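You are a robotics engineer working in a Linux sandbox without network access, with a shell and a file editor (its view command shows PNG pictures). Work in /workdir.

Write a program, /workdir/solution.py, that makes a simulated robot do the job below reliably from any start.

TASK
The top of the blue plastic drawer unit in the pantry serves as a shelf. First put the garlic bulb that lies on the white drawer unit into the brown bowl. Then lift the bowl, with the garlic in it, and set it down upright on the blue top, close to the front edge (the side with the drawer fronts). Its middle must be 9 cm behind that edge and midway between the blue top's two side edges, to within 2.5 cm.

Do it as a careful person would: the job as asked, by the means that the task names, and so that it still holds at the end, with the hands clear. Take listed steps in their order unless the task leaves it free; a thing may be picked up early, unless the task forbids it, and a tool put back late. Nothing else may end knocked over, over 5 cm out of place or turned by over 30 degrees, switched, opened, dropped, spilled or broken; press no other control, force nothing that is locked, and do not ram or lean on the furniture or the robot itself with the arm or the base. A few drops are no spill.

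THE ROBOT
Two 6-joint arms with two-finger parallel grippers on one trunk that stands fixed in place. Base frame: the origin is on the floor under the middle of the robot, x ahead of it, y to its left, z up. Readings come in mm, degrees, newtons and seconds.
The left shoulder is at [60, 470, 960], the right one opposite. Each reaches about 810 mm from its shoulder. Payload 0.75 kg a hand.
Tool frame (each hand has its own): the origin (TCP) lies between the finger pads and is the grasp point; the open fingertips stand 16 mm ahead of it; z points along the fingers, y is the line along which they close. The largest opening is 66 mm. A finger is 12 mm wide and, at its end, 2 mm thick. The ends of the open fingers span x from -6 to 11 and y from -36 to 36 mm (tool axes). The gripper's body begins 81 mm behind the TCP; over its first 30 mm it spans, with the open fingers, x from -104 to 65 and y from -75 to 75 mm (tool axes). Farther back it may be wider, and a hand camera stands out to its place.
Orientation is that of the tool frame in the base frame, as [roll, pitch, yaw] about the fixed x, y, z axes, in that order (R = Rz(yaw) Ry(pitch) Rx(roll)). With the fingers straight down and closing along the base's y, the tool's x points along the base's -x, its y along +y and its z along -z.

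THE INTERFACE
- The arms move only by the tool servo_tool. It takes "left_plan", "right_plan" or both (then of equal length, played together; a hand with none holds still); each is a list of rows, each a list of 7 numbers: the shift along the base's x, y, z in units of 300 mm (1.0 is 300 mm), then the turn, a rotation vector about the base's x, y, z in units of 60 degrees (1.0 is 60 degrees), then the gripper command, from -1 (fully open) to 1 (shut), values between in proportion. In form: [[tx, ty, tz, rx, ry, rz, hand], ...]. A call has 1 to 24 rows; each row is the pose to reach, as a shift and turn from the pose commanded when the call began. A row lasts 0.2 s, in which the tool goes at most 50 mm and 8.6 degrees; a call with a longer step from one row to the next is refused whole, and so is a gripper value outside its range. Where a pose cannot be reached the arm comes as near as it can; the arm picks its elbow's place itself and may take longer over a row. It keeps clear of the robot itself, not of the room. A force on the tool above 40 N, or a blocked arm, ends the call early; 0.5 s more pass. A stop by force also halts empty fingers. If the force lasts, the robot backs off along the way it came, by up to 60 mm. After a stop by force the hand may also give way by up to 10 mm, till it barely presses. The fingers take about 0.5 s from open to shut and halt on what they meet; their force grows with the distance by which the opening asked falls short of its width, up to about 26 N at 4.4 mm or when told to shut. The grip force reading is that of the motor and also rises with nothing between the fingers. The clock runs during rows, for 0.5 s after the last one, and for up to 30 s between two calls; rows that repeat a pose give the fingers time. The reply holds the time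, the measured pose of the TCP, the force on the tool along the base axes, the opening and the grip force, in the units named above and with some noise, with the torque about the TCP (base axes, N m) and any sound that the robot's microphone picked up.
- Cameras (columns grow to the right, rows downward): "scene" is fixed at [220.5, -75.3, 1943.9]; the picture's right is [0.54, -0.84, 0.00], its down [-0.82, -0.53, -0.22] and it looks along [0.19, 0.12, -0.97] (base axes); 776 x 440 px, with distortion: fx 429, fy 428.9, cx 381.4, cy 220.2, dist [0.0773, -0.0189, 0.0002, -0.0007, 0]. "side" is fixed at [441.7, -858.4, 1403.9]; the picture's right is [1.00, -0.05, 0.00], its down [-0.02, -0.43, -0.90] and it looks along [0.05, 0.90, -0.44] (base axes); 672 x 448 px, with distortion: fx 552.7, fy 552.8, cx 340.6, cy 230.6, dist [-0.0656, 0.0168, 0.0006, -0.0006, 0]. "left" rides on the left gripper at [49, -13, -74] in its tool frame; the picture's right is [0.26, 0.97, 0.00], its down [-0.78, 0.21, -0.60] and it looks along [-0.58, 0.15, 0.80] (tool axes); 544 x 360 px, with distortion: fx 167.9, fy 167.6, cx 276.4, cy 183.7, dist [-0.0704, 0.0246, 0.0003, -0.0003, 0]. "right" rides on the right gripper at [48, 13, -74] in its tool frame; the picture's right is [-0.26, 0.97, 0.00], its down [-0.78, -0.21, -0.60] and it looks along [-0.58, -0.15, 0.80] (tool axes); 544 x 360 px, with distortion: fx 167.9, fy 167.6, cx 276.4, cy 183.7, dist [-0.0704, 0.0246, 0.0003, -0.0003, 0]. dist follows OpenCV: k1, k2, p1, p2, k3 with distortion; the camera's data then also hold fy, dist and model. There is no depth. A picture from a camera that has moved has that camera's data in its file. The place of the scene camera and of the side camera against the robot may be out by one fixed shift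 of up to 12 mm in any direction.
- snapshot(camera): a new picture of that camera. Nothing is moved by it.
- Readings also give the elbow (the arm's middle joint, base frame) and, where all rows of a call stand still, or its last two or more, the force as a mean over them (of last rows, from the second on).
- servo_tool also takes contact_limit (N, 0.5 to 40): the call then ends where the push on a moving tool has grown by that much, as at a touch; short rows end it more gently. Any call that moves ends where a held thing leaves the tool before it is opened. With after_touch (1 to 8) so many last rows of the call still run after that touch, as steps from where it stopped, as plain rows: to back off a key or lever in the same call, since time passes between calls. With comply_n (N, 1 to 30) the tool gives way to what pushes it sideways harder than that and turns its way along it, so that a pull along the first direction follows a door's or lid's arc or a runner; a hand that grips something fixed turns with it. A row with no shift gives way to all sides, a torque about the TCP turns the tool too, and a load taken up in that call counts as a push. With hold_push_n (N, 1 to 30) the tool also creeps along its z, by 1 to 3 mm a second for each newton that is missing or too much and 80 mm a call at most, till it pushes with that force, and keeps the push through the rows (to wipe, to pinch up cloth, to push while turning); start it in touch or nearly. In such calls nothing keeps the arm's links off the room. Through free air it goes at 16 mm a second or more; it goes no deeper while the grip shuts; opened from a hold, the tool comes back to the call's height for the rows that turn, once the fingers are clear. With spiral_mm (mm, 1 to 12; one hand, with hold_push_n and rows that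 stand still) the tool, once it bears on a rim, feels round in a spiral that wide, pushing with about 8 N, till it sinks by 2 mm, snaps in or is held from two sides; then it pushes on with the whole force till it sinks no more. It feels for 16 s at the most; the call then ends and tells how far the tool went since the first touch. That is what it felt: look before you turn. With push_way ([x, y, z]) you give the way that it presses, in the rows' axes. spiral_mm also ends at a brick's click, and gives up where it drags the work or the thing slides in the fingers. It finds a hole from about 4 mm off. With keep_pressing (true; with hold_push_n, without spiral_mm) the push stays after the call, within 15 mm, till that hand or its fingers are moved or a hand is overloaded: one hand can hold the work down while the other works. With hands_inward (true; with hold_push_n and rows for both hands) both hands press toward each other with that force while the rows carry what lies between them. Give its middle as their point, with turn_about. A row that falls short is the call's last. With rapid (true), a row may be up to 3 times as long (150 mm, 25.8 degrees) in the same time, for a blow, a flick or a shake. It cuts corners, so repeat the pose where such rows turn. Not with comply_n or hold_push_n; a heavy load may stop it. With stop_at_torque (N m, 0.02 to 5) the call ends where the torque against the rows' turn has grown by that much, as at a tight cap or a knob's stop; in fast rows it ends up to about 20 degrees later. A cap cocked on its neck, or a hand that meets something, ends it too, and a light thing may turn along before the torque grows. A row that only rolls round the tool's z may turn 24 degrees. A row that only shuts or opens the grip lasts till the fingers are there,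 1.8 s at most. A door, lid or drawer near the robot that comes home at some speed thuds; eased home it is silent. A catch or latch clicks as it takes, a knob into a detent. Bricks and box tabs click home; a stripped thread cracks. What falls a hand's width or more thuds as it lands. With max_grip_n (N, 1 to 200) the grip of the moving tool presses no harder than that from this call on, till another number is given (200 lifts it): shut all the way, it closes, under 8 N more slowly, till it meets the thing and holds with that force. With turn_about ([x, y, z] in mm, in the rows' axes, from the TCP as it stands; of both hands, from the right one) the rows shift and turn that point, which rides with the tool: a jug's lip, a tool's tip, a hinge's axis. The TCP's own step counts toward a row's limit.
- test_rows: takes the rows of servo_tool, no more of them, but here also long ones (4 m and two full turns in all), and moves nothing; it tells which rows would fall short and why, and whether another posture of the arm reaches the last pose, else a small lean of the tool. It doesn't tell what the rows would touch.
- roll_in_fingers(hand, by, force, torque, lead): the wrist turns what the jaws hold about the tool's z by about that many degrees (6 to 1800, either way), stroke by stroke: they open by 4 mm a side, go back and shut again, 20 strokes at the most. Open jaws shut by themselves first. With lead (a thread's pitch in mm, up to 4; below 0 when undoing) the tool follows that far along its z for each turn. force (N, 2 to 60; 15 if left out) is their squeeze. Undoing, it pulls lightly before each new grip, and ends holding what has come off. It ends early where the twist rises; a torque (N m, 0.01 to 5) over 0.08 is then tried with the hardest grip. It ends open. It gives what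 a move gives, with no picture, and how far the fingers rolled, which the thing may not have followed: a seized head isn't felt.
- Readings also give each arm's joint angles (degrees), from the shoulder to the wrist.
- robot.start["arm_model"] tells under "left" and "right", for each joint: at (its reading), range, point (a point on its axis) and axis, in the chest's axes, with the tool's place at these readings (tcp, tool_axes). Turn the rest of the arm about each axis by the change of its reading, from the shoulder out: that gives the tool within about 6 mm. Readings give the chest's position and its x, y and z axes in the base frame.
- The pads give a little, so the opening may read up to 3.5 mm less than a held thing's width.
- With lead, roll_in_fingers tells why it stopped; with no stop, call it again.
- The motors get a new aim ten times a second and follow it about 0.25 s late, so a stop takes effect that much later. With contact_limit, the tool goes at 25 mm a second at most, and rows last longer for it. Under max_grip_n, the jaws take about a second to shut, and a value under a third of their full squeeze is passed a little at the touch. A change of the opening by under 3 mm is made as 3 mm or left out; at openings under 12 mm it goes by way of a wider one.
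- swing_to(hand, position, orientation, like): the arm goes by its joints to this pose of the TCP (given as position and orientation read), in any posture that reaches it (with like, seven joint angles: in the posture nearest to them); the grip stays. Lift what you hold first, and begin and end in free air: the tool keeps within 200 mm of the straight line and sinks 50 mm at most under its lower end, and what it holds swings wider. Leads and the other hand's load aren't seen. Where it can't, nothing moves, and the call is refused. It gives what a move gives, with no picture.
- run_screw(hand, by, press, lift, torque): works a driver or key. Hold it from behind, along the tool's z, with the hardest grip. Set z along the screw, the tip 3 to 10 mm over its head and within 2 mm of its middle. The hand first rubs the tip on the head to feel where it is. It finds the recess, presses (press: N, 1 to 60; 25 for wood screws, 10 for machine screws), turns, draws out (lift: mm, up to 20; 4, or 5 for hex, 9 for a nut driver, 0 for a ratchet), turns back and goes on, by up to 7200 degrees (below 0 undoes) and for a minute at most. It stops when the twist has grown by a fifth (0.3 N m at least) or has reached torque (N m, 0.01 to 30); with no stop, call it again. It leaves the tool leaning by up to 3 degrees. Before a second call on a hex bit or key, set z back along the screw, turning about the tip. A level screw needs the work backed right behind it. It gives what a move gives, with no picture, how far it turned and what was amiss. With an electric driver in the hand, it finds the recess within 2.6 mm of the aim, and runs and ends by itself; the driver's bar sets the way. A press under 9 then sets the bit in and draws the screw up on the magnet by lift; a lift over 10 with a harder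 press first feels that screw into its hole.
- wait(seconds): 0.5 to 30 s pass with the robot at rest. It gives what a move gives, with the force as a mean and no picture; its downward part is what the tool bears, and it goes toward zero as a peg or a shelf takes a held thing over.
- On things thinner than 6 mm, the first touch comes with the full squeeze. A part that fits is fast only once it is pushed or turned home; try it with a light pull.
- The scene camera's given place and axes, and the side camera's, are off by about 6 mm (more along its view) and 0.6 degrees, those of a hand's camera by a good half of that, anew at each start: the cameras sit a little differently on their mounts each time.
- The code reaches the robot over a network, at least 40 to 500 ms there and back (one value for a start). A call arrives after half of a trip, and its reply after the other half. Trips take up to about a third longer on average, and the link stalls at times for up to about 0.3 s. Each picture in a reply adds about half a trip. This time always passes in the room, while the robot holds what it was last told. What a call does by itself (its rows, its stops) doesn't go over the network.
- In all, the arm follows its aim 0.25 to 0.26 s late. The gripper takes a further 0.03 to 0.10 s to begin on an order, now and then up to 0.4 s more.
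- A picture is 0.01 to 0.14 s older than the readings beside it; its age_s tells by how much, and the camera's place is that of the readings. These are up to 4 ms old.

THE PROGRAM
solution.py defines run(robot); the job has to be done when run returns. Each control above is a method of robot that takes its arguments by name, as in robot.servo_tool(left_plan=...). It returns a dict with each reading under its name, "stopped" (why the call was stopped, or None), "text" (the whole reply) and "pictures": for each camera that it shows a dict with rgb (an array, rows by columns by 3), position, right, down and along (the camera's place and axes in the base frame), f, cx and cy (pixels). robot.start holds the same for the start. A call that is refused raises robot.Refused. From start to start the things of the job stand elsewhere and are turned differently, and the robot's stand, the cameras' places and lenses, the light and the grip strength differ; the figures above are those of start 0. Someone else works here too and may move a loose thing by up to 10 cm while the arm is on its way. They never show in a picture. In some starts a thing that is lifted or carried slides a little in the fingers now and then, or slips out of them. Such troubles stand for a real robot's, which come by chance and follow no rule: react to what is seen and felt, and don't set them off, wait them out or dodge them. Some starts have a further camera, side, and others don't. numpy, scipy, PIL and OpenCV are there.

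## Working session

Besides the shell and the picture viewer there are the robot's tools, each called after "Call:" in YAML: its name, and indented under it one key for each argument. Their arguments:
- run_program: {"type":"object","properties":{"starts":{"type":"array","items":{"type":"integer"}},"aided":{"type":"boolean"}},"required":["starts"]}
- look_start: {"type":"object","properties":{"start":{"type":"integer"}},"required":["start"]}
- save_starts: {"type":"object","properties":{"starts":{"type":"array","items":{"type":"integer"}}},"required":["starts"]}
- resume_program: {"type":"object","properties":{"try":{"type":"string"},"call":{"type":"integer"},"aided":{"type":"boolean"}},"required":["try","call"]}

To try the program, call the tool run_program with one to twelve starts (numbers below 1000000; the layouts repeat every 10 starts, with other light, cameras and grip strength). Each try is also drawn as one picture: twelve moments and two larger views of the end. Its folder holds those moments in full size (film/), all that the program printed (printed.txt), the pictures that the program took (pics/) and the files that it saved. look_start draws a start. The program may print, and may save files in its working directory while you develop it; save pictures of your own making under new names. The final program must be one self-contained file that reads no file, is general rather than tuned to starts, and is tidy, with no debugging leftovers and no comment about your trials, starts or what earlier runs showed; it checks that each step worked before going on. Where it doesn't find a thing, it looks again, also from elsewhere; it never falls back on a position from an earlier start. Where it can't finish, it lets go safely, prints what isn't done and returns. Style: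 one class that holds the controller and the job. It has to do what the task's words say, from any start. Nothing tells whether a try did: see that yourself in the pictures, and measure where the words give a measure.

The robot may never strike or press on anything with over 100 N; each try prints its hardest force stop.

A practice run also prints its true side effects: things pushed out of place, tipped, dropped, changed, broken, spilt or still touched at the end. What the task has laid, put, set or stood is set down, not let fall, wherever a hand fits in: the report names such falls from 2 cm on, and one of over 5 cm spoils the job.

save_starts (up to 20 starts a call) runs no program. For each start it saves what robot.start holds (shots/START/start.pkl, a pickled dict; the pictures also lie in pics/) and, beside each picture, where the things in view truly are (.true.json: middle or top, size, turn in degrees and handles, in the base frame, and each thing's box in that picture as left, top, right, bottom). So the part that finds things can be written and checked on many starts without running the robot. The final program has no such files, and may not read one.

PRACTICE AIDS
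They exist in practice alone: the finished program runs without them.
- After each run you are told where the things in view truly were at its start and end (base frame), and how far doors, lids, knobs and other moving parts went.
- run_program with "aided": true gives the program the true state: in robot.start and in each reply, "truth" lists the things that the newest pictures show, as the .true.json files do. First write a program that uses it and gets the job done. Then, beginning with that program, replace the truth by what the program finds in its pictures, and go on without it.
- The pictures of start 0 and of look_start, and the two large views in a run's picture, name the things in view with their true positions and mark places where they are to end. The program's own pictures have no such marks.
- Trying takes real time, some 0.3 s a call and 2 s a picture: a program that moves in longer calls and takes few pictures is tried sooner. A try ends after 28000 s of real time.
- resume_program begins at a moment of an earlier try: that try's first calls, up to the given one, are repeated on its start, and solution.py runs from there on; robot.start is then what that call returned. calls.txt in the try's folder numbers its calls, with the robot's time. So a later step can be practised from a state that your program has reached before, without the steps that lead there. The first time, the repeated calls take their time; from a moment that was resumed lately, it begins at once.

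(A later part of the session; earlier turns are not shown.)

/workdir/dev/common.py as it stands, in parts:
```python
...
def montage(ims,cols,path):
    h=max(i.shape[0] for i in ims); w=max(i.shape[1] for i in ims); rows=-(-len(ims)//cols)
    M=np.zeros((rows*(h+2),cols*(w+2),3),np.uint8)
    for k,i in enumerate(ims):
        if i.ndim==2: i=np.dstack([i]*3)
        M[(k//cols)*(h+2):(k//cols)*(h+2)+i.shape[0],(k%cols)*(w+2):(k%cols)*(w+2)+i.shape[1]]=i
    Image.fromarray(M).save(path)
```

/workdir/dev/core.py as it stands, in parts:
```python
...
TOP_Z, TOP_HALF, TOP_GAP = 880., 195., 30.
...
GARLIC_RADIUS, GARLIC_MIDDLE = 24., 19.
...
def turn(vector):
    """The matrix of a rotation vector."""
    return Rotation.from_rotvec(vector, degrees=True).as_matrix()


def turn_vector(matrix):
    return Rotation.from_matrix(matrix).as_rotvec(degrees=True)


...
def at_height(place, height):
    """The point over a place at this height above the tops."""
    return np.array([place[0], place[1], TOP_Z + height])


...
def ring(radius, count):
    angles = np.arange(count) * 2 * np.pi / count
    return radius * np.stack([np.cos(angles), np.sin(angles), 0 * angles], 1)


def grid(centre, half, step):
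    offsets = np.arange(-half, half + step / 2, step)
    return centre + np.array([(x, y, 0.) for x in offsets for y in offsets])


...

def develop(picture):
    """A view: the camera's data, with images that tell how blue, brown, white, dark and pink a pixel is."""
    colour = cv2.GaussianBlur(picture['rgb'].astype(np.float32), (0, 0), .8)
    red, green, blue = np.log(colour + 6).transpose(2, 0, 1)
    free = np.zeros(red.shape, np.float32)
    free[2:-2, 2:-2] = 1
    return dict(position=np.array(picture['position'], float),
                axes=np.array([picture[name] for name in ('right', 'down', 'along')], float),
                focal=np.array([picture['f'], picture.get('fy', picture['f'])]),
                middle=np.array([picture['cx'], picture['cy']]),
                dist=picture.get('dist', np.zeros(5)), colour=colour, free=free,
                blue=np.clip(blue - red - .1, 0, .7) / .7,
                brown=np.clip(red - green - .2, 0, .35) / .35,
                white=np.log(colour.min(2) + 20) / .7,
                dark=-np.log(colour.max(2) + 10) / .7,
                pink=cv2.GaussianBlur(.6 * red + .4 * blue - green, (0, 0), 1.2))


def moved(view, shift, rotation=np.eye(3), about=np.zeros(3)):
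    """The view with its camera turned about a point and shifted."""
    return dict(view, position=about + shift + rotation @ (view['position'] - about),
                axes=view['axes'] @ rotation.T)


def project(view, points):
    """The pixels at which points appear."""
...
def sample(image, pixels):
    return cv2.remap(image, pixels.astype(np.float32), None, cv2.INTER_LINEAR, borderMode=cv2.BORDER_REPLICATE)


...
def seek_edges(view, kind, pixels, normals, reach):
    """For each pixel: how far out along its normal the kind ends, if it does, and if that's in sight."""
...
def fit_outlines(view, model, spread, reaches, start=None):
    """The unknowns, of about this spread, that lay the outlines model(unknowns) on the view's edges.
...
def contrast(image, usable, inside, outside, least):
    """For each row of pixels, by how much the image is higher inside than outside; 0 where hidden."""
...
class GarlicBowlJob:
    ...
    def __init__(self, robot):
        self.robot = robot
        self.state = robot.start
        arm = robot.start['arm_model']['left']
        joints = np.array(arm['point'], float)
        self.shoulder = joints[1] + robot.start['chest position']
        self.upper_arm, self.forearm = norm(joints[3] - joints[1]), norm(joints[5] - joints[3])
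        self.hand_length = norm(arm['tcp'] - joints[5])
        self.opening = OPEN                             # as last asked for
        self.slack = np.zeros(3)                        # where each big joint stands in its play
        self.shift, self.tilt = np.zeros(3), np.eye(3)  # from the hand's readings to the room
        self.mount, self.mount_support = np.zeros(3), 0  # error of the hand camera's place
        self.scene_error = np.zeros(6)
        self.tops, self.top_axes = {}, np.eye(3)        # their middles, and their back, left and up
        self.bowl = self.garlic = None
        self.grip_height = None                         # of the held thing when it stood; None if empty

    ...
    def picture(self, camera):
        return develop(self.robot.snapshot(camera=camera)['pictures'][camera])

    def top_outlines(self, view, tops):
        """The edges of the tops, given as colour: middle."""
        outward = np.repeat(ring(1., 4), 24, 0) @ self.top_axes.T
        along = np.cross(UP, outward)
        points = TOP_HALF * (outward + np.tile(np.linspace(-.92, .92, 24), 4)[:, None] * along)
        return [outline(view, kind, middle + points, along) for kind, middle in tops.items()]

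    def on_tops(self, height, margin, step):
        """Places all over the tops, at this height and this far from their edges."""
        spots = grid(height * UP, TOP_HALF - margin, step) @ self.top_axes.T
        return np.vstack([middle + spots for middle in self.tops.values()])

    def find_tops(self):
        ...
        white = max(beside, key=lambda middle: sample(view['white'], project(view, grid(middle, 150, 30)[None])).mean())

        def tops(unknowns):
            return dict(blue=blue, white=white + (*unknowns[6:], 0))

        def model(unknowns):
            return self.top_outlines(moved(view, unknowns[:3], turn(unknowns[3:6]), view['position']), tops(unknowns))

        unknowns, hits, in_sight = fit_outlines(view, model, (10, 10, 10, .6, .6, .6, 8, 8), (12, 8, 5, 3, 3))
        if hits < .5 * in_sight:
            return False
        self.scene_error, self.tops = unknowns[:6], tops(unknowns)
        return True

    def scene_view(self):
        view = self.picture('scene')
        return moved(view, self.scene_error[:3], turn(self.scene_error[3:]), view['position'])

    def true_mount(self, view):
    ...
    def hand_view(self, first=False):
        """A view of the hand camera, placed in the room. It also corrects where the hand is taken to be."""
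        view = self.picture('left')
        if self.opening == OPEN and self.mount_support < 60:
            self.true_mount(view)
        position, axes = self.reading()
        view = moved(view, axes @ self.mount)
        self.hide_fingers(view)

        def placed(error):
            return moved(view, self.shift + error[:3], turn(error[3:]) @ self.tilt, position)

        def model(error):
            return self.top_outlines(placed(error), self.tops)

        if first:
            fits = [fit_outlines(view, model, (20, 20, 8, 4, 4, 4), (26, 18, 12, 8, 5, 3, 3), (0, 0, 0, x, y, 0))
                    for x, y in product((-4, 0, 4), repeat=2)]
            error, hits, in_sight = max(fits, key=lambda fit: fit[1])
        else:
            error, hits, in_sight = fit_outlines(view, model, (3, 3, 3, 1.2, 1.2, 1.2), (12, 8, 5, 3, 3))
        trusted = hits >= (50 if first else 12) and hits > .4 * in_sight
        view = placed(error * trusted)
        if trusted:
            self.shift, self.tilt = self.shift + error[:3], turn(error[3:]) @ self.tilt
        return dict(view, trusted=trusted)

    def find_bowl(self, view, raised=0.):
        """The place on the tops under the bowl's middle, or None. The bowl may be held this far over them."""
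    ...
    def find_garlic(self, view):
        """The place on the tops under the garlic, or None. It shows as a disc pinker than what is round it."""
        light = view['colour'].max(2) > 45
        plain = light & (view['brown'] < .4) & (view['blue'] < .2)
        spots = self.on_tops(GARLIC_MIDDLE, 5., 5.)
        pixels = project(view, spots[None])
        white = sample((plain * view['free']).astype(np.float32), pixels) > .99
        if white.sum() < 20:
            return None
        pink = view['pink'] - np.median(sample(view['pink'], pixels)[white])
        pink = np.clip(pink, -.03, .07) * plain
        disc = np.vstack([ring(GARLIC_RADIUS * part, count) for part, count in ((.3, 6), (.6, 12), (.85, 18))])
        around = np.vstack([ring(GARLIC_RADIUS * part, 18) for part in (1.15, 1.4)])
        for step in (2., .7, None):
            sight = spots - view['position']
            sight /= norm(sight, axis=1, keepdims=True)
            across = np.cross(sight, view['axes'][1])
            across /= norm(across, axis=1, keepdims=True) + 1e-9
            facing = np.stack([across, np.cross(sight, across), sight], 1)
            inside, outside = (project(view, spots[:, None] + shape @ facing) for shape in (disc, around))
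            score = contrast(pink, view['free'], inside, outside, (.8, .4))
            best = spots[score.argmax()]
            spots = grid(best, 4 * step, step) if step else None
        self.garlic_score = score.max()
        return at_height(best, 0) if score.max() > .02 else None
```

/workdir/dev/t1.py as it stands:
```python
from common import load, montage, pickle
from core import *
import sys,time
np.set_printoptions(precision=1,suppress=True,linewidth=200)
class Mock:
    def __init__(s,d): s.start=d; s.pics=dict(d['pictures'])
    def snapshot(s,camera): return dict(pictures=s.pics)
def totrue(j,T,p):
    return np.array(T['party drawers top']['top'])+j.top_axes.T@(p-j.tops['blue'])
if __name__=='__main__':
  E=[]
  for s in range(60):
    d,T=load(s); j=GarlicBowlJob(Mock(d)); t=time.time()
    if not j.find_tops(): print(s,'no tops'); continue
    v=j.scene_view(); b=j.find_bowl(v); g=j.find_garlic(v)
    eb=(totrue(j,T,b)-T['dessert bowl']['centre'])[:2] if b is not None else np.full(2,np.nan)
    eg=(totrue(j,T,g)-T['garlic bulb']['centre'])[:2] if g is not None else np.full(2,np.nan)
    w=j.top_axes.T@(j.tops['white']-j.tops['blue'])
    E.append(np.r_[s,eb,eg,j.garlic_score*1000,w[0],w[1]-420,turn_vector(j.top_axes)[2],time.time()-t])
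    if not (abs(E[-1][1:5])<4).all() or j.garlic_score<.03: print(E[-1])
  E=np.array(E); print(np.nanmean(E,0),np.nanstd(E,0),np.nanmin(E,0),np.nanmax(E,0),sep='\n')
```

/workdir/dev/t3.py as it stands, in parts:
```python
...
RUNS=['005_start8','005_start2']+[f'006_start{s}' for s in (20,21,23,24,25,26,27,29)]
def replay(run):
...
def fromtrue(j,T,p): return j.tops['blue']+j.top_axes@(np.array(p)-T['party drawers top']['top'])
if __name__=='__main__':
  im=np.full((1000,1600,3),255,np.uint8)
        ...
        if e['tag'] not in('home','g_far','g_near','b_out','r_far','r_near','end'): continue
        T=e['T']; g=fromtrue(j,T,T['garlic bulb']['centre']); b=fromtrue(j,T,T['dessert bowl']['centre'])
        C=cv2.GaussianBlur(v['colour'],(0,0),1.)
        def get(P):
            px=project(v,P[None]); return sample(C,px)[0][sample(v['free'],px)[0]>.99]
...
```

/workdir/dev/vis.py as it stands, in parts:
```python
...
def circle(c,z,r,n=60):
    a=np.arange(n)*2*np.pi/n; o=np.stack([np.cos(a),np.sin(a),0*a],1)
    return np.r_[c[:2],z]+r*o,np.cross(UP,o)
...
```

View /tmp/m_a.png

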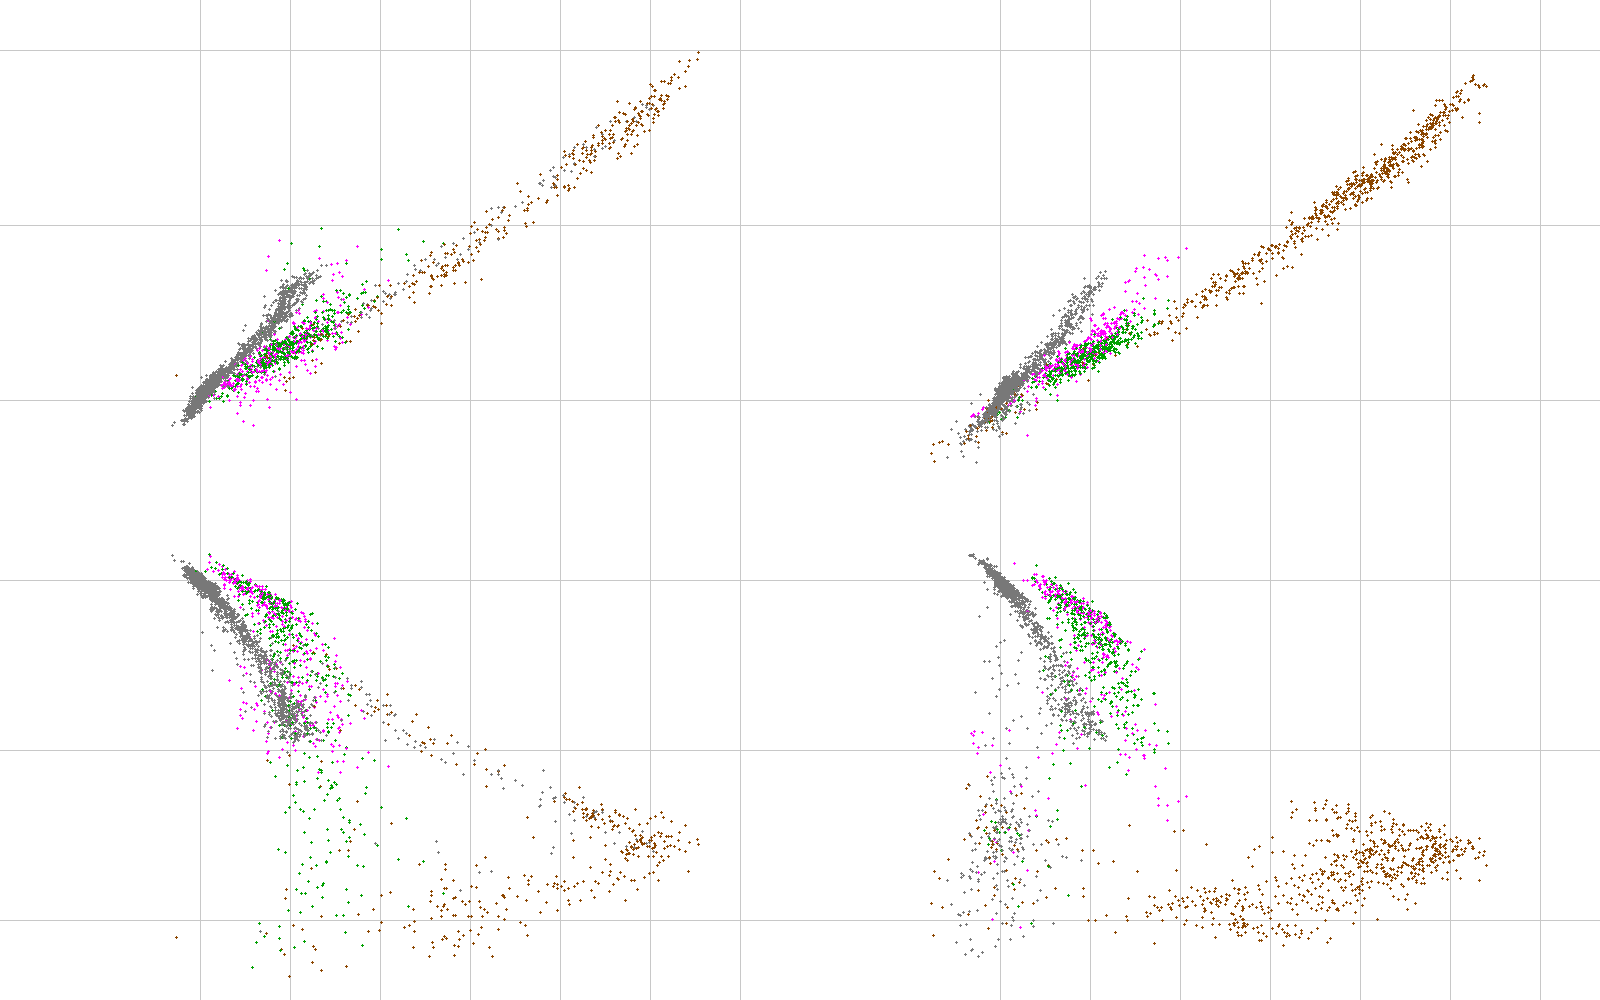

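```bash
cd /workdir/dev; python - <<'E'
s=open('core.py').read()
a=s.index('def develop'); b=s.index('def moved')
s=s[:a]+'''def develop(picture):
    """A view: the camera's data, with images that tell how blue, white and dark each pixel is."""
    colour = cv2.GaussianBlur(picture['rgb'].astype(np.float32), (0, 0), .8)
    free = np.zeros(colour.shape[:2], np.float32)
    free[2:-2, 2:-2] = 1
    return dict(position=np.array(picture['position'], float),
                axes=np.array([picture[name] for name in ('right', 'down', 'along')], float),
                focal=np.array([picture['f'], picture.get('fy', picture['f'])]),
                middle=np.array([picture['cx'], picture['cy']]),
                dist=picture.get('dist', np.zeros(5)), colour=colour, free=free,
                blue=np.clip(np.log((colour[..., 2] + 15) / (colour[..., 0] + 15)) - .1, 0, .6) / .6,
                white=np.log(colour.min(2) + 20) / .7,
                dark=-np.log(colour.max(2) + 10) / .7)


'''+s[b:]
s=s.replace("(10, 10, 10, .6, .6, .6, 8, 8), (12, 8, 5, 3, 3))","(10, 10, 10, .6, .6, .6, 8, 8), (4, 3, 2, 2))")
s=s.replace('''        self.scene_error = np.zeros(6)
''','''        self.scene_error = np.zeros(6)
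        self.whites = {}                                # the white top's colour in each camera
''')
s=s.replace('''    def scene_view(self):
        view = self.picture('scene')
        return moved(view, self.scene_error[:3], turn(self.scene_error[3:]), view['position'])
''','''    def tinted(self, view, camera):
        """The view with images of how brown and how pink each pixel is, judged against the lit white top."""
        pixels = project(view, grid(self.tops['white'], TOP_HALF - 15, 10.)[None])
        colours = sample(view['colour'], pixels)[sample(view['free'], pixels) > .99]
        if len(colours) > 150:
            self.whites[camera] = np.median(colours[colours[:, 1] >= np.percentile(colours[:, 1], 70)], axis=0)
        white = self.whites.get(camera, np.full(3, 180, np.float32))
        red, green, blue = np.log((view['colour'] + 6) / (white + 6)).transpose(2, 0, 1)
        redness, warmth, light = (cv2.GaussianBlur(each, (0, 0), 1.2) for each in (red - green, red - blue, green))
        pale = (redness < .2) & (warmth > -.1) & (light > -1.1)
        return dict(view, brown=np.clip(red - green - .12, 0, .25) / .25,
                    pink=np.clip((redness - warmth / 3) / .035, -.5, 1.) * pale)

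    def scene_view(self):
        view = self.picture('scene')
        return self.tinted(moved(view, self.scene_error[:3], turn(self.scene_error[3:]), view['position']), 'scene')
''')
s=s.replace("return dict(view, trusted=trusted)","return dict(self.tinted(view, 'left'), trusted=trusted, info=(error,hits,in_sight))")
a=s.index("        light = view['colour'].max(2) > 45"); b=s.index("        disc = np.vstack")
s=s[:a]+"        spots = self.on_tops(GARLIC_MIDDLE, 5., 5.)\n"+s[b:]
s=s.replace("contrast(pink, view","contrast(view['pink'], view").replace("score.max() > .02 else","score.max() > .2 else")
open('core.py','w').write(s)
E
sed -i 's/j.garlic_score<.03/j.garlic_score<.5/; s/garlic_score\*1000/garlic_score*100/' t1.py; python t1.py
cat > t4.py <<'E'
from t3 import *
for run in (sys.argv[2:] or RUNS):
    print(run)
    for j,e,v in replay(run):
        if e['tag'] not in sys.argv[1].split(','): continue
        T=e['T']; g=fromtrue(j,T,T['garlic bulb']['centre']); b=fromtrue(j,T,T['dessert bowl']['centre'])
        fb=j.find_bowl(v,T['dessert bowl']['centre'][2]-907); fg=j.find_garlic(v)
        print(f" {e['tag']:7} {e['cam']:5} b",None if fb is None else (fb-b)[:2],'g',None if fg is None else (fg-g)[:2],round(j.garlic_score*100),*((j.shift,turn_vector(j.tilt),v['info'][1:],'' if v['trusted'] else 'UNTRUSTED') if e['cam']=='left' else ()))
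    print(' mount',j.mount,j.mount_support)
E
python t4.py home,g_far,g_near,g_near2
```

```text
[ 2.   0.6  0.5  2.1  5.  60.6  0.1  1.   0.   0.2]
[ 4.   0.5  0.5  1.4  4.2 66.   0.1 -0.2  0.   0.2]
[ 7.   0.8  1.1  5.6  2.  77.5  0.3  0.7  0.   0.2]
[ 9.   0.9  1.5  4.2  2.2 57.6  0.2  0.8  0.   0.2]
[12.   1.   1.3  4.   3.9 58.2  0.   0.9  0.   0.2]
[15.   1.7 -1.   5.8 -2.7 67.5 -0.2 -1.4  0.   0.2]
[17.   1.3  0.9  6.  -0.7 81.   0.   0.3  0.   0.2]
[19.  -0.1  1.2  6.9  1.  38.1 -0.1  1.   0.   0.2]
[22.   0.4  1.2  4.1  4.  68.9  0.1  1.   0.   0.2]
[25.   1.3 -0.5  4.1 -2.3 66.5 -1.3 -0.   0.   0.2]
[26.   0.2  1.   1.4  5.  66.  -0.6  1.   0.   0.2]
[27.   0.5  1.4  5.4 -0.6 79.2  0.1  1.1  0.6  0.2]
[29.   0.4  0.8  4.7  1.2 60.4 -0.3  0.5 -0.5  0.2]
[32.   0.5  1.6  2.8  6.8 50.7  0.1  0.8  0.   0.2]
[35.   1.2  0.9  7.3 -2.4 64.8  0.6  0.6  0.   0.2]
[36.   0.2  1.5  1.4  4.8 64.3  0.   1.5  0.6  0.2]
[37.   1.  -1.1  4.6 -2.7 73.5 -0.1 -1.   0.   0.2]
[39.   0.6  1.7  4.8  3.6 59.9  0.1  0.9 -0.6  0.2]
[42.  -0.7  0.3  4.4  4.3 62.5 -0.3  0.3  0.   0.2]
[44.   1.4  0.4  5.   2.8 63.8  0.   0.8  0.   0.2]
[45.   1.2  1.2  4.4 -2.  69.2 -0.2  1.   0.   0.2]
[47.   0.7  1.4  5.9  1.7 76.9 -0.1  1.   0.   0.2]
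[48.  -1.6 -5.4  0.1 -2.4 73.4 -1.9 -4.4  0.   0.2]
[49.   1.1  1.8  2.2 -3.2 48.9  0.2  1.1  0.   0.2]
[55.   2.3  1.9  6.5 -2.  82.4  0.5  1.  -0.5  0.2]
[56.   0.2  2.   0.1  4.3 60.1 -0.5  0.9 -0.6  0.2]
[57.   0.8  2.2  8.4  4.4 59.8 -0.3  1.1  0.   0.2]
[59.   1.7  2.5  9.3 -0.1 63.   0.3  1.6  0.   0.2]
[29.5  0.5  1.   2.6  1.1 71.3 -0.2  0.7 -0.   0.2]
[17.3  0.9  1.1  2.4  2.6 11.7  0.8  0.9  0.3  0. ]
[ 0.  -3.7 -5.4 -0.6 -3.2 38.1 -4.7 -4.4 -0.6  0.2]
[59.   2.3  2.5  9.3  6.8 99.6  0.6  1.9  0.6  0.2]
005_start8
 home    left  b None g None 18 [6.4 0.2 1.7] [ 1.  -1.4  2.1] (65, 66) 
 home    scene b [0.8 0.9] g [1.5 1.2] 77
 g_far   left  b None g [0.2 9.2] 70 [ 6.3 -0.1  1.7] [ 0.6 -1.3  2.4] (29, 41) 
 g_far   scene b [2.  1.2] g [-4.8 -1.4] 41
 g_near  left  b None g [1.5 9.9] 68 [6.5 1.  1.7] [ 0.1 -1.4  2.7] (23, 39) 
 g_near2 left  b None g [21.5  4.9] 55 [ 6.5 -0.   2.1] [ 0.1 -1.4  2.8] (22, 36) 
 mount [-2.9  3.9  3.4] 64
005_start2
 home    left  b None g [165.4 282.8] 31 [ 8.8 -4.1  1.1] [ 0.5 -0.2  0.4] (76, 77) 
 home    scene b [-0.2  1.6] g [2.8 5.7] 67
 g_far   left  b [1.7 2.7] g [4.1 5.7] 69 [ 9.1 -6.8  3.4] [ 0.3 -0.2  0.4] (39, 41) 
 g_far   scene b [-0.5  0.9] g [-52.9 173.3] 21
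 g_near  left  b None g [0.7 4.3] 69 [ 8.8 -7.5  3.2] [ 0.4 -0.   0.2] (27, 27) 
 g_near2 left  b None g [2.1 5. ] 71 [ 8.7 -7.8  3.2] [0.3 0.  0.1] (25, 23) 
 mount [ 4.6  2.9 -2.8] 64
006_start20
 home    left  b None g [-94.6 207.2] 21 [ 4.8  1.1 -1.4] [1.  0.1 2.4] (59, 61) 
 home    scene b [0.7 1.3] g [ 1.1 -1.4] 84
 g_far   left  b None g [0.4 2.2] 79 [ 6.1  0.5 -0.8] [-0.1 -0.4  2.5] (31, 33) 
 g_far   scene b [0.8 0.5] g None 19
 g_near  left  b None g [-0.6  4.2] 93 [ 6.4  0.4 -0.5] [-0.  -0.5  2.3] (16, 15) 
 g_near2 left  b None g [-2.   1.5] 84 [ 6.4  0.4 -0.5] [-0.  -0.5  2.3] (10, 11) UNTRUSTED
 mount [-2.5  4.2  3.8] 64
006_start21
 home    left  b None g [-0.8  7.8] 78 [-13.    9.    2.2] [ 2.7 -2.7 -2.8] (62, 63) 
 home    scene b [0.4 1.2] g [ 1.2 -0.5] 74
 g_far   left  b None g [0.2 3.1] 75 [-14.6   9.7  -1. ] [ 4.1 -1.8 -3.7] (42, 54) 
 g_far   scene b [0.4 1.2] g [ 1.2 -0.5] 74
 g_near  left  b None g [ 7.5 -7.2] 77 [-15.1   9.5  -1.5] [ 4.1 -2.  -4.1] (22, 32) 
 g_near2 left  b None g [ 18.8 -15.5] 68 [-15.3   9.5  -1.9] [ 4.1 -2.2 -4.2] (16, 24) 
 mount [ 7.  -1.7 -3.2] 49
006_start23
 home    left  b None g [ 35.3 360. ] 29 [ 9.7 -7.3 -2.1] [1.3 0.4 2.9] (55, 55) 
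 home    scene b [0.7 1. ] g [0.4 1.2] 96
 g_far   left  b None g [1.4 6.3] 69 [ 9.7 -8.  -1.8] [1.  0.3 2.8] (25, 38) 
 g_far   scene b [0.4 0.2] g [-0.3  0.6] 72
 g_near  left  b None g [9.2 0.3] 87 [  9.  -10.8  -0.3] [0.3 0.6 2.5] (24, 30) 
 g_near2 left  b None g [ 8.5 -1. ] 70 [  8.2 -10.5  -0.7] [0.3 1.  2.2] (22, 26) 
 mount [-6.3 -4.4  2.9] 62
006_start24
 home    left  b None g [106.1 289. ] 25 [ 4.1 -8.2  2.5] [ 0.3 -0.9 -0. ] (70, 72) 
 home    scene b [1.1 1. ] g [4.4 3.7] 65
 g_far   left  b None g [0.3 2.9] 70 [  3.4 -10.6   3.4] [ 0.  -0.8 -0. ] (38, 38) 
 g_far   scene b [0.9 0.8] g [-9.2  2.7] 56
 g_near  left  b None g [2.1 3.4] 79 [  3.2 -11.3   2.9] [ 0.1 -0.7 -0.2] (23, 22) 
 g_near2 left  b None g [1.5 2.7] 77 [  3.1 -11.4   2.8] [ 0.1 -0.7 -0.3] (18, 18) 
 mount [-1.6  5.3 -4.7] 61
006_start25
 home    left  b [ 0.3 -0.4] g [-2.8 -1.1] 62 [-25.8  25.6   2.3] [-0.2  2.2 -0.1] (61, 62) 
 home    scene b [ 0.7 -0.6] g [ 4.2 -4.1] 66
 g_far   left  b [-1.3 -5.2] g [ 3.  -7.1] 67 [-27.4  25.5   0.9] [-0.3  2.4  0.4] (32, 34) 
 g_far   scene b [ 0.8 -0.6] g [-3.5 -4.1] 65
 g_near  left  b None g [-0.5 -7.8] 68 [-27.5  25.6   1. ] [-0.4  2.2  0.8] (19, 18) 
 g_near2 left  b None g [-0.1 -8.8] 67 [-27.7  25.6   0.9] [-0.4  2.1  0.9] (16, 16) 
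 mount [-2.9 -1.2  2.9] 63
006_start26
 home    left  b [2.1 2.2] g [3.7 7.4] 75 [ 5.  -2.7  2.8] [-1.8 -4.   0.9] (60, 75) 
 home    scene b [0.2 0.9] g [1.4 4.3] 69
 g_far   left  b None g [-0.9  1. ] 76 [ 6.3 -2.7  4.8] [-1.7 -5.   0.8] (30, 41) 
 g_far   scene b [0.2 0.9] g [-0.6  3.7] 65
 g_near  left  b None g [12.6 -0.7] 72 [ 7.  -2.7  6.6] [-2.  -5.6  0.9] (24, 41) 
 g_near2 left  b None g [11.1 -4.7] 73 [ 7.2 -2.7  7.3] [-2.  -5.7  0.9] (23, 36) 
 mount [ 4.3 -2.8 -4.3] 64
006_start27
 home    left  b None g [-96.1 338. ] 21 [-0.3  6.2  2.7] [-1.9  0.2  3.3] (74, 76) 
 home    scene b [0.4 1.5] g [ 5.4 -1.8] 83
 g_far   left  b None g [ 0.3 -0.1] 71 [-0.5  8.9  1.7] [-2.3  0.1  4.3] (39, 41) 
 g_far   scene b [-0.1  0.7] g [ 5.4 -1.1] 88
 g_near  left  b None g [-3.3  1.1] 87 [-0.1 10.3  1.8] [-2.5 -0.1  4.7] (28, 35) 
 g_near2 left  b None g [0.5 0.9] 88 [-0.  10.8  1.8] [-2.5  0.   4.9] (18, 29) 
 mount [-0.2 -2.9  1.2] 64
006_start29
 home    left  b None g [-161.3  321.2] 35 [-3.5 11.6  2.2] [2.2 2.4 2.6] (67, 71) 
 home    scene b [0.6 0.8] g [ 5.  -1.8] 68
 g_far   left  b [ 8.2 -2. ] g [ 7.  -3.2] 60 [-5.2 10.6  1.4] [1.7 3.5 2.5] (33, 43) 
 g_far   scene b [0.4 0.9] g [ 4.8 -4.8] 65
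 g_near  left  b None g [ 9.  -0.5] 65 [-5.1 11.9 -0.4] [2.1 3.  2.4] (29, 29) 
 g_near2 left  b None g [ 7.  -1.8] 70 [-4.7 11.5 -0.5] [2.2 2.5 2.3] (24, 24) 
 mount [ 3.7 -4.6 -1.6] 63
```

```bash
cd /workdir/dev; cat > t5.py <<'E'
from t3 import *
def patch(v,img,c,half=55,res=.62):
    d=c-v['position']; d/=norm(d); r=np.cross(v['axes'][1],d); r/=norm(r); dn=np.cross(d,r)
    t=np.arange(-half,half,res); P=c+t[None,:,None]*r+t[:,None,None]*dn
    return sample(img,project(v,P)),lambda p:tuple(int((x+half)/res) for x in ((p-c)@r,(p-c)@dn))
if __name__=='__main__':
  rows={}
  for run in RUNS:
    for j,e,v in replay(run):
        if e['cam']!='left' or e['tag'] not in('g_far','g_near','g_near2'): continue
        T=e['T']; g=fromtrue(j,T,T['garlic bulb']['centre']); fg=j.find_garlic(v)
        a,f=patch(v,v['colour'],g); a=np.clip(a*1.15,0,255).astype(np.uint8); b=np.dstack([np.clip(80+patch(v,v['pink'],g)[0]*170,0,255).astype(np.uint8)]*3)
        cv2.circle(b,f(g),39,(0,255,0)); cv2.circle(a,f(g),2,(0,255,0))
        if fg is not None: cv2.circle(b,f(at_height(fg,19)),39,(255,0,0))
        rows.setdefault(e['tag'],[]).append(np.vstack([a,b]))
  montage(sum(rows.values(),[]),10,'/tmp/m_a.png')
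E
python t5.py
```

```text
(no output)
```

View /tmp/m_a.png

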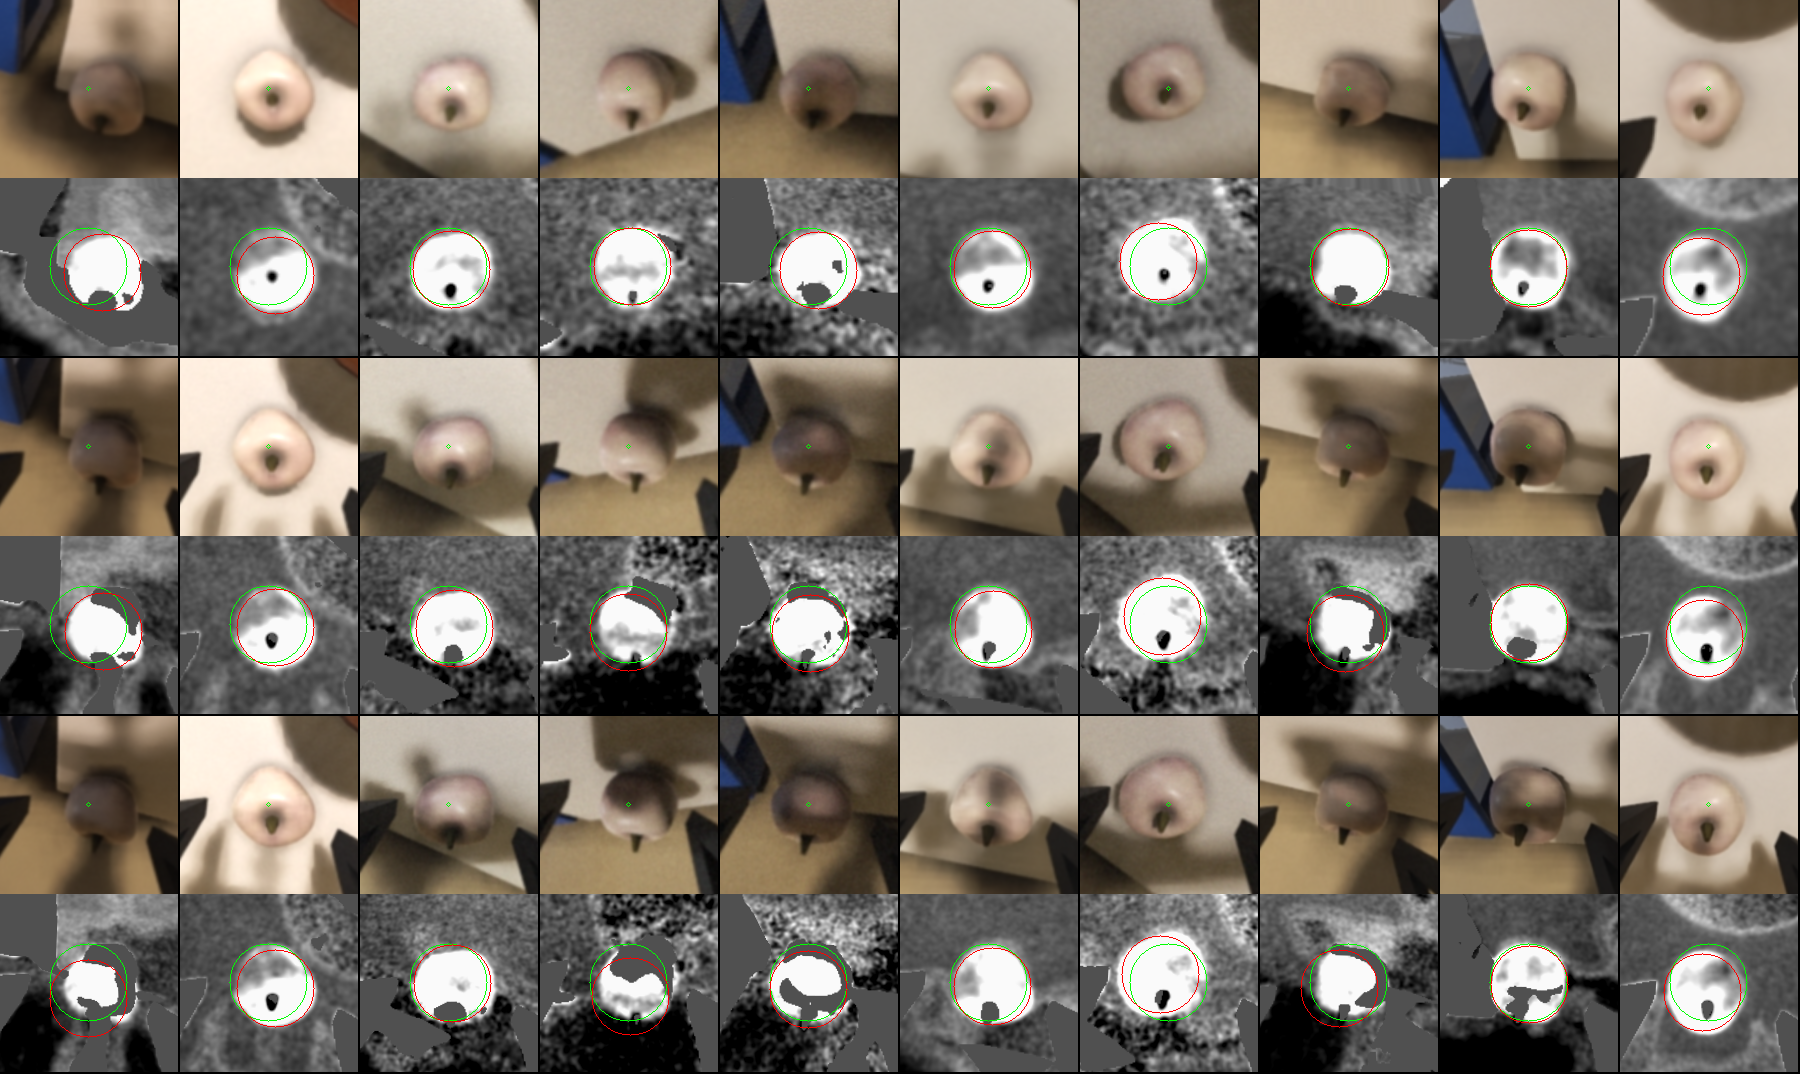

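```bash
cd /workdir/dev; cat > t6.py <<'E'
from t3 import *
def draw(j,v,scale=1):
    im=(255*(v['colour']/255)**.75).astype(np.uint8); im=cv2.resize(im,None,fx=scale,fy=scale)
    for kind,u,n in j.top_outlines(v,j.tops):
        off,found,vis=seek_edges(v,kind,u,n,3)
        for a,f,o,s in zip(u,found,off,vis):
            if abs(a).max()<2000: cv2.circle(im,tuple(map(int,(a+.5)*scale)),1,(0,255,0) if f and abs(o)<1.5 else (255,0,0) if s else (128,128,128),-1)
    return im
if __name__=='__main__':
  ims=[]
  for run in sys.argv[2:]:
    for j,e,v in replay(run):
        if e['cam']=='left' and e['tag'] in sys.argv[1].split(','): ims.append(draw(j,v,1.5)[:450,100:700])
  montage(ims,3,'/tmp/m_a.png')
E
python t6.py home,g_far,g_near 005_start8 006_start25 006_start29 006_start26
```

```text
(no output)
```

View /tmp/m_a.png

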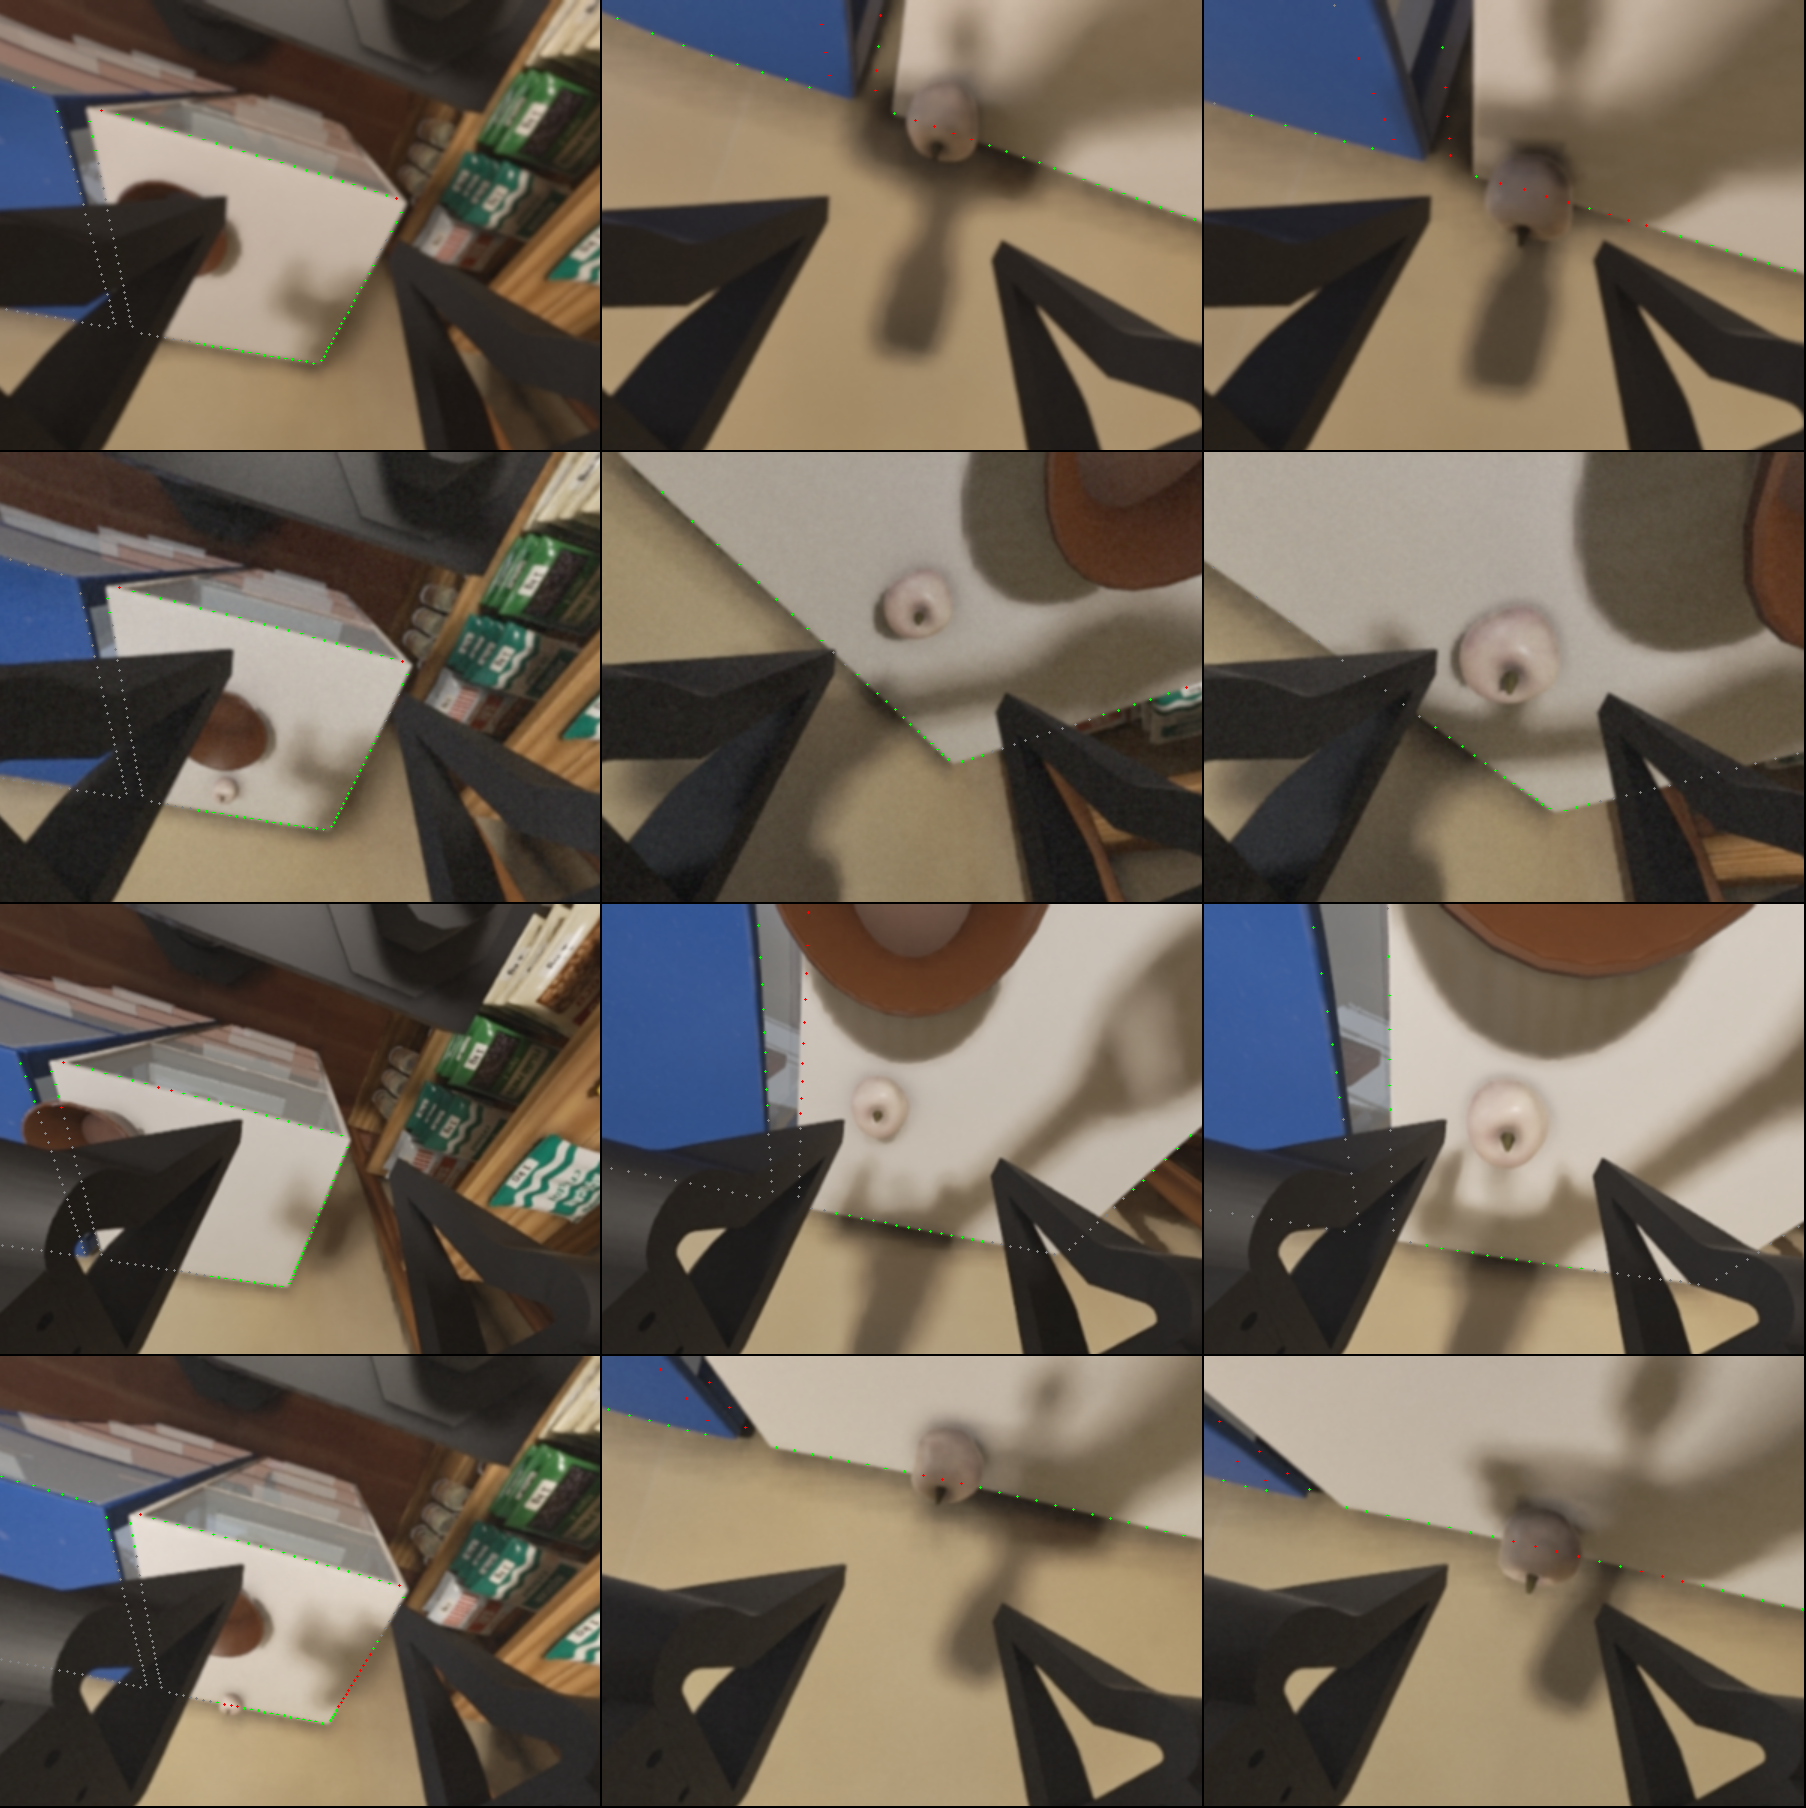

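```bash
cd /workdir/dev; python - <<'E'
s=open('core.py').read()
s=s.replace("""        outward = np.repeat(ring(1., 4), 24, 0) @ self.top_axes.T
""","""        outward = np.repeat(ring(1., 4), 40, 0) @ self.top_axes.T
""").replace("np.linspace(-.92, .92, 24)","np.linspace(-.95, .95, 40)")
s=s.replace("fit_outlines(view, model, (3, 3, 3, 1.2, 1.2, 1.2), (12, 8, 5, 3, 3))","fit_outlines(view, model, (6, 6, 3, 1.2, 1.2, 1.2), (26, 18, 12, 8, 5, 3, 3))")
s=s.replace("(50 if first else 12)","(80 if first else 15)")
s=s.replace("(light > -1.1)","(light > -1.1 - 6 * np.clip(.2 - redness, 0, .1) * (camera == 'left'))")
open('core.py','w').write(s)
E
python t4.py home,g_far,g_near,g_near2 | grep -v scene; python t5.py
```

```text
005_start8
 home    left  b None g None 18 [6.5 0.1 1.9] [ 1.  -1.4  2.1] (113, 111) 
 g_far   left  b None g [-3.4  9.9] 51 [ 6.3 -0.2  1.9] [ 0.6 -1.3  2.4] (47, 67) 
 g_near  left  b None g [-1.1  9.2] 86 [ 6.4 -1.6  2. ] [ 0.1 -1.3  2.7] (38, 66) 
 g_near2 left  b None g [-1.8 -1.5] 86 [ 5.6 -8.8  2.7] [-0.2 -1.4  2.2] (46, 61) 
 mount [-2.9  3.9  3.4] 64
005_start2
 home    left  b None g [165.4 282.8] 31 [ 8.9 -4.7  1.5] [ 0.6 -0.1  0.5] (128, 129) 
 g_far   left  b [2.1 1. ] g [4.1 4.7] 69 [ 9.4 -8.7  2.4] [ 0.6 -0.2  0.5] (62, 67) 
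 g_near  left  b None g [1.4 4. ] 69 [ 8.7 -8.1  2.9] [ 0.5 -0.1  0.3] (45, 45) 
 g_near2 left  b None g [2.1 4.3] 69 [ 8.4 -8.   3.1] [0.4 0.  0. ] (38, 38) 
 mount [ 4.6  2.9 -2.8] 64
006_start20
 home    left  b None g [-97.6 208.4] 22 [5.2 0.4 1.3] [1.  0.4 2.5] (101, 102) 
 g_far   left  b None g [ 1.  -0.3] 76 [ 5.2 -4.   1.9] [-0.1 -0.   2.4] (58, 56) 
 g_near  left  b None g [-0.7 -0.3] 91 [ 5.2 -4.6  1.6] [-0.1 -0.1  2.3] (24, 25) 
 g_near2 left  b None g [-3.4 -1.7] 80 [ 5.  -4.9  1.2] [-0.1 -0.1  2.2] (18, 20) 
 mount [-2.5  4.2  3.8] 64
006_start21
 home    left  b None g [-2.4  7.8] 77 [-13.2   8.8   2.4] [ 2.8 -2.7 -2.9] (103, 105) 
 g_far   left  b None g [0.  5.1] 74 [-17.6  12.   -0.1] [ 4.1 -2.2 -3.7] (71, 91) 
 g_near  left  b None g [-2.7  5.8] 81 [-18.9  11.8  -0.5] [ 4.1 -2.3 -4.1] (37, 56) 
 g_near2 left  b None g [-4.3  8.1] 77 [-19.7  11.8  -0.9] [ 4.1 -2.5 -4.2] (24, 40) 
 mount [ 7.  -1.7 -3.2] 49
006_start23
 home    left  b None g [ 37.3 360.7] 29 [ 9.7 -8.3 -2.4] [1.6 0.3 2.9] (91, 91) 
 g_far   left  b None g [-1.9  0.1] 82 [  8.4 -12.4  -1. ] [0.8 0.3 2.6] (58, 63) 
 g_near  left  b None g [-6.7  2.7] 82 [  6.1 -11.2  -0.2] [0.6 0.5 2.3] (39, 50) 
 g_near2 left  b None g [1.2 1. ] 74 [  4.7 -10.1   0.2] [0.5 1.  2.2] (32, 43) 
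 mount [-6.3 -4.4  2.9] 62
006_start24
 home    left  b None g [107.5 289. ] 25 [ 4.1 -9.   3. ] [ 0.4 -0.8  0. ] (118, 120) 
 g_far   left  b None g [0.1 1.3] 71 [  3.5 -12.3   2.4] [ 0.4 -0.9  0.1] (60, 59) 
 g_near  left  b None g [0.8 2.7] 82 [  2.7 -11.8   2.4] [ 0.2 -0.9 -0.1] (37, 36) 
 g_near2 left  b None g [-0.6  2.7] 77 [  2.3 -11.3   3. ] [ 0.1 -0.8 -0.3] (30, 28) 
 mount [-1.6  5.3 -4.7] 61
006_start25
 home    left  b [-0.1  0.3] g [-3.  -0.7] 62 [-26.2  27.7   1.7] [-0.5  2.2 -0.2] (102, 104) 
 g_far   left  b [-3.6 -2.1] g [-0.7 -5.6] 69 [-29.   27.5   1.2] [-0.6  2.1  0.2] (55, 57) 
 g_near  left  b None g [-1.7 -5.7] 67 [-28.9  27.8   1.4] [-0.7  2.   0.4] (31, 30) 
 g_near2 left  b None g [-1.3 -6.3] 67 [-29.   27.9   1.4] [-0.7  2.   0.5] (27, 28) 
 mount [-2.9 -1.2  2.9] 63
006_start26
 home    left  b [0.9 2.6] g [3.  6.7] 75 [ 5.  -3.1  3.1] [-1.7 -4.   0.9] (102, 126) 
 g_far   left  b None g [-0.6  2.3] 81 [ 8.5 -2.9  4.4] [-1.7 -4.7  0.9] (49, 69) 
 g_near  left  b None g [-6.7  1.7] 75 [10.5 -3.7  6.1] [-2.  -5.   0.9] (38, 67) 
 g_near2 left  b None g [-1.2  0.7] 79 [10.7 -4.6  6.8] [-2.  -5.1  0.8] (37, 58) 
 mount [ 4.3 -2.8 -4.3] 64
006_start27
 home    left  b None g [-96.  337.3] 20 [-0.3  6.3  2.8] [-1.9  0.2  3.3] (125, 127) 
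 g_far   left  b None g [0.4 0.5] 70 [-1.2 10.8  2.8] [-2.6  0.3  4. ] (65, 69) 
 g_near  left  b None g [-0.7  3.2] 89 [-0.8 13.2  3.8] [-2.9  0.4  4.1] (53, 60) 
 g_near2 left  b None g [-3.1  2.5] 89 [-1.4 14.5  4.4] [-3.   0.8  4.1] (37, 48) 
 mount [-0.2 -2.9  1.2] 64
006_start29
 home    left  b None g [-158.1  323.3] 36 [-3.4 10.8  2.7] [2.3 2.5 2.6] (111, 118) 
 g_far   left  b [ 4.5 -2.9] g [ 4.  -3.8] 60 [-10.2   9.5   1.1] [1.9 2.7 2.7] (56, 71) 
 g_near  left  b None g [ 5.  -0.5] 64 [-9.7 11.5 -0.8] [2.1 2.1 2.6] (48, 47) 
 g_near2 left  b None g [ 2.6 -2.5] 69 [-8.1 11.4 -0.6] [2.1 1.9 2.6] (39, 39) 
 mount [ 3.7 -4.6 -1.6] 63
```

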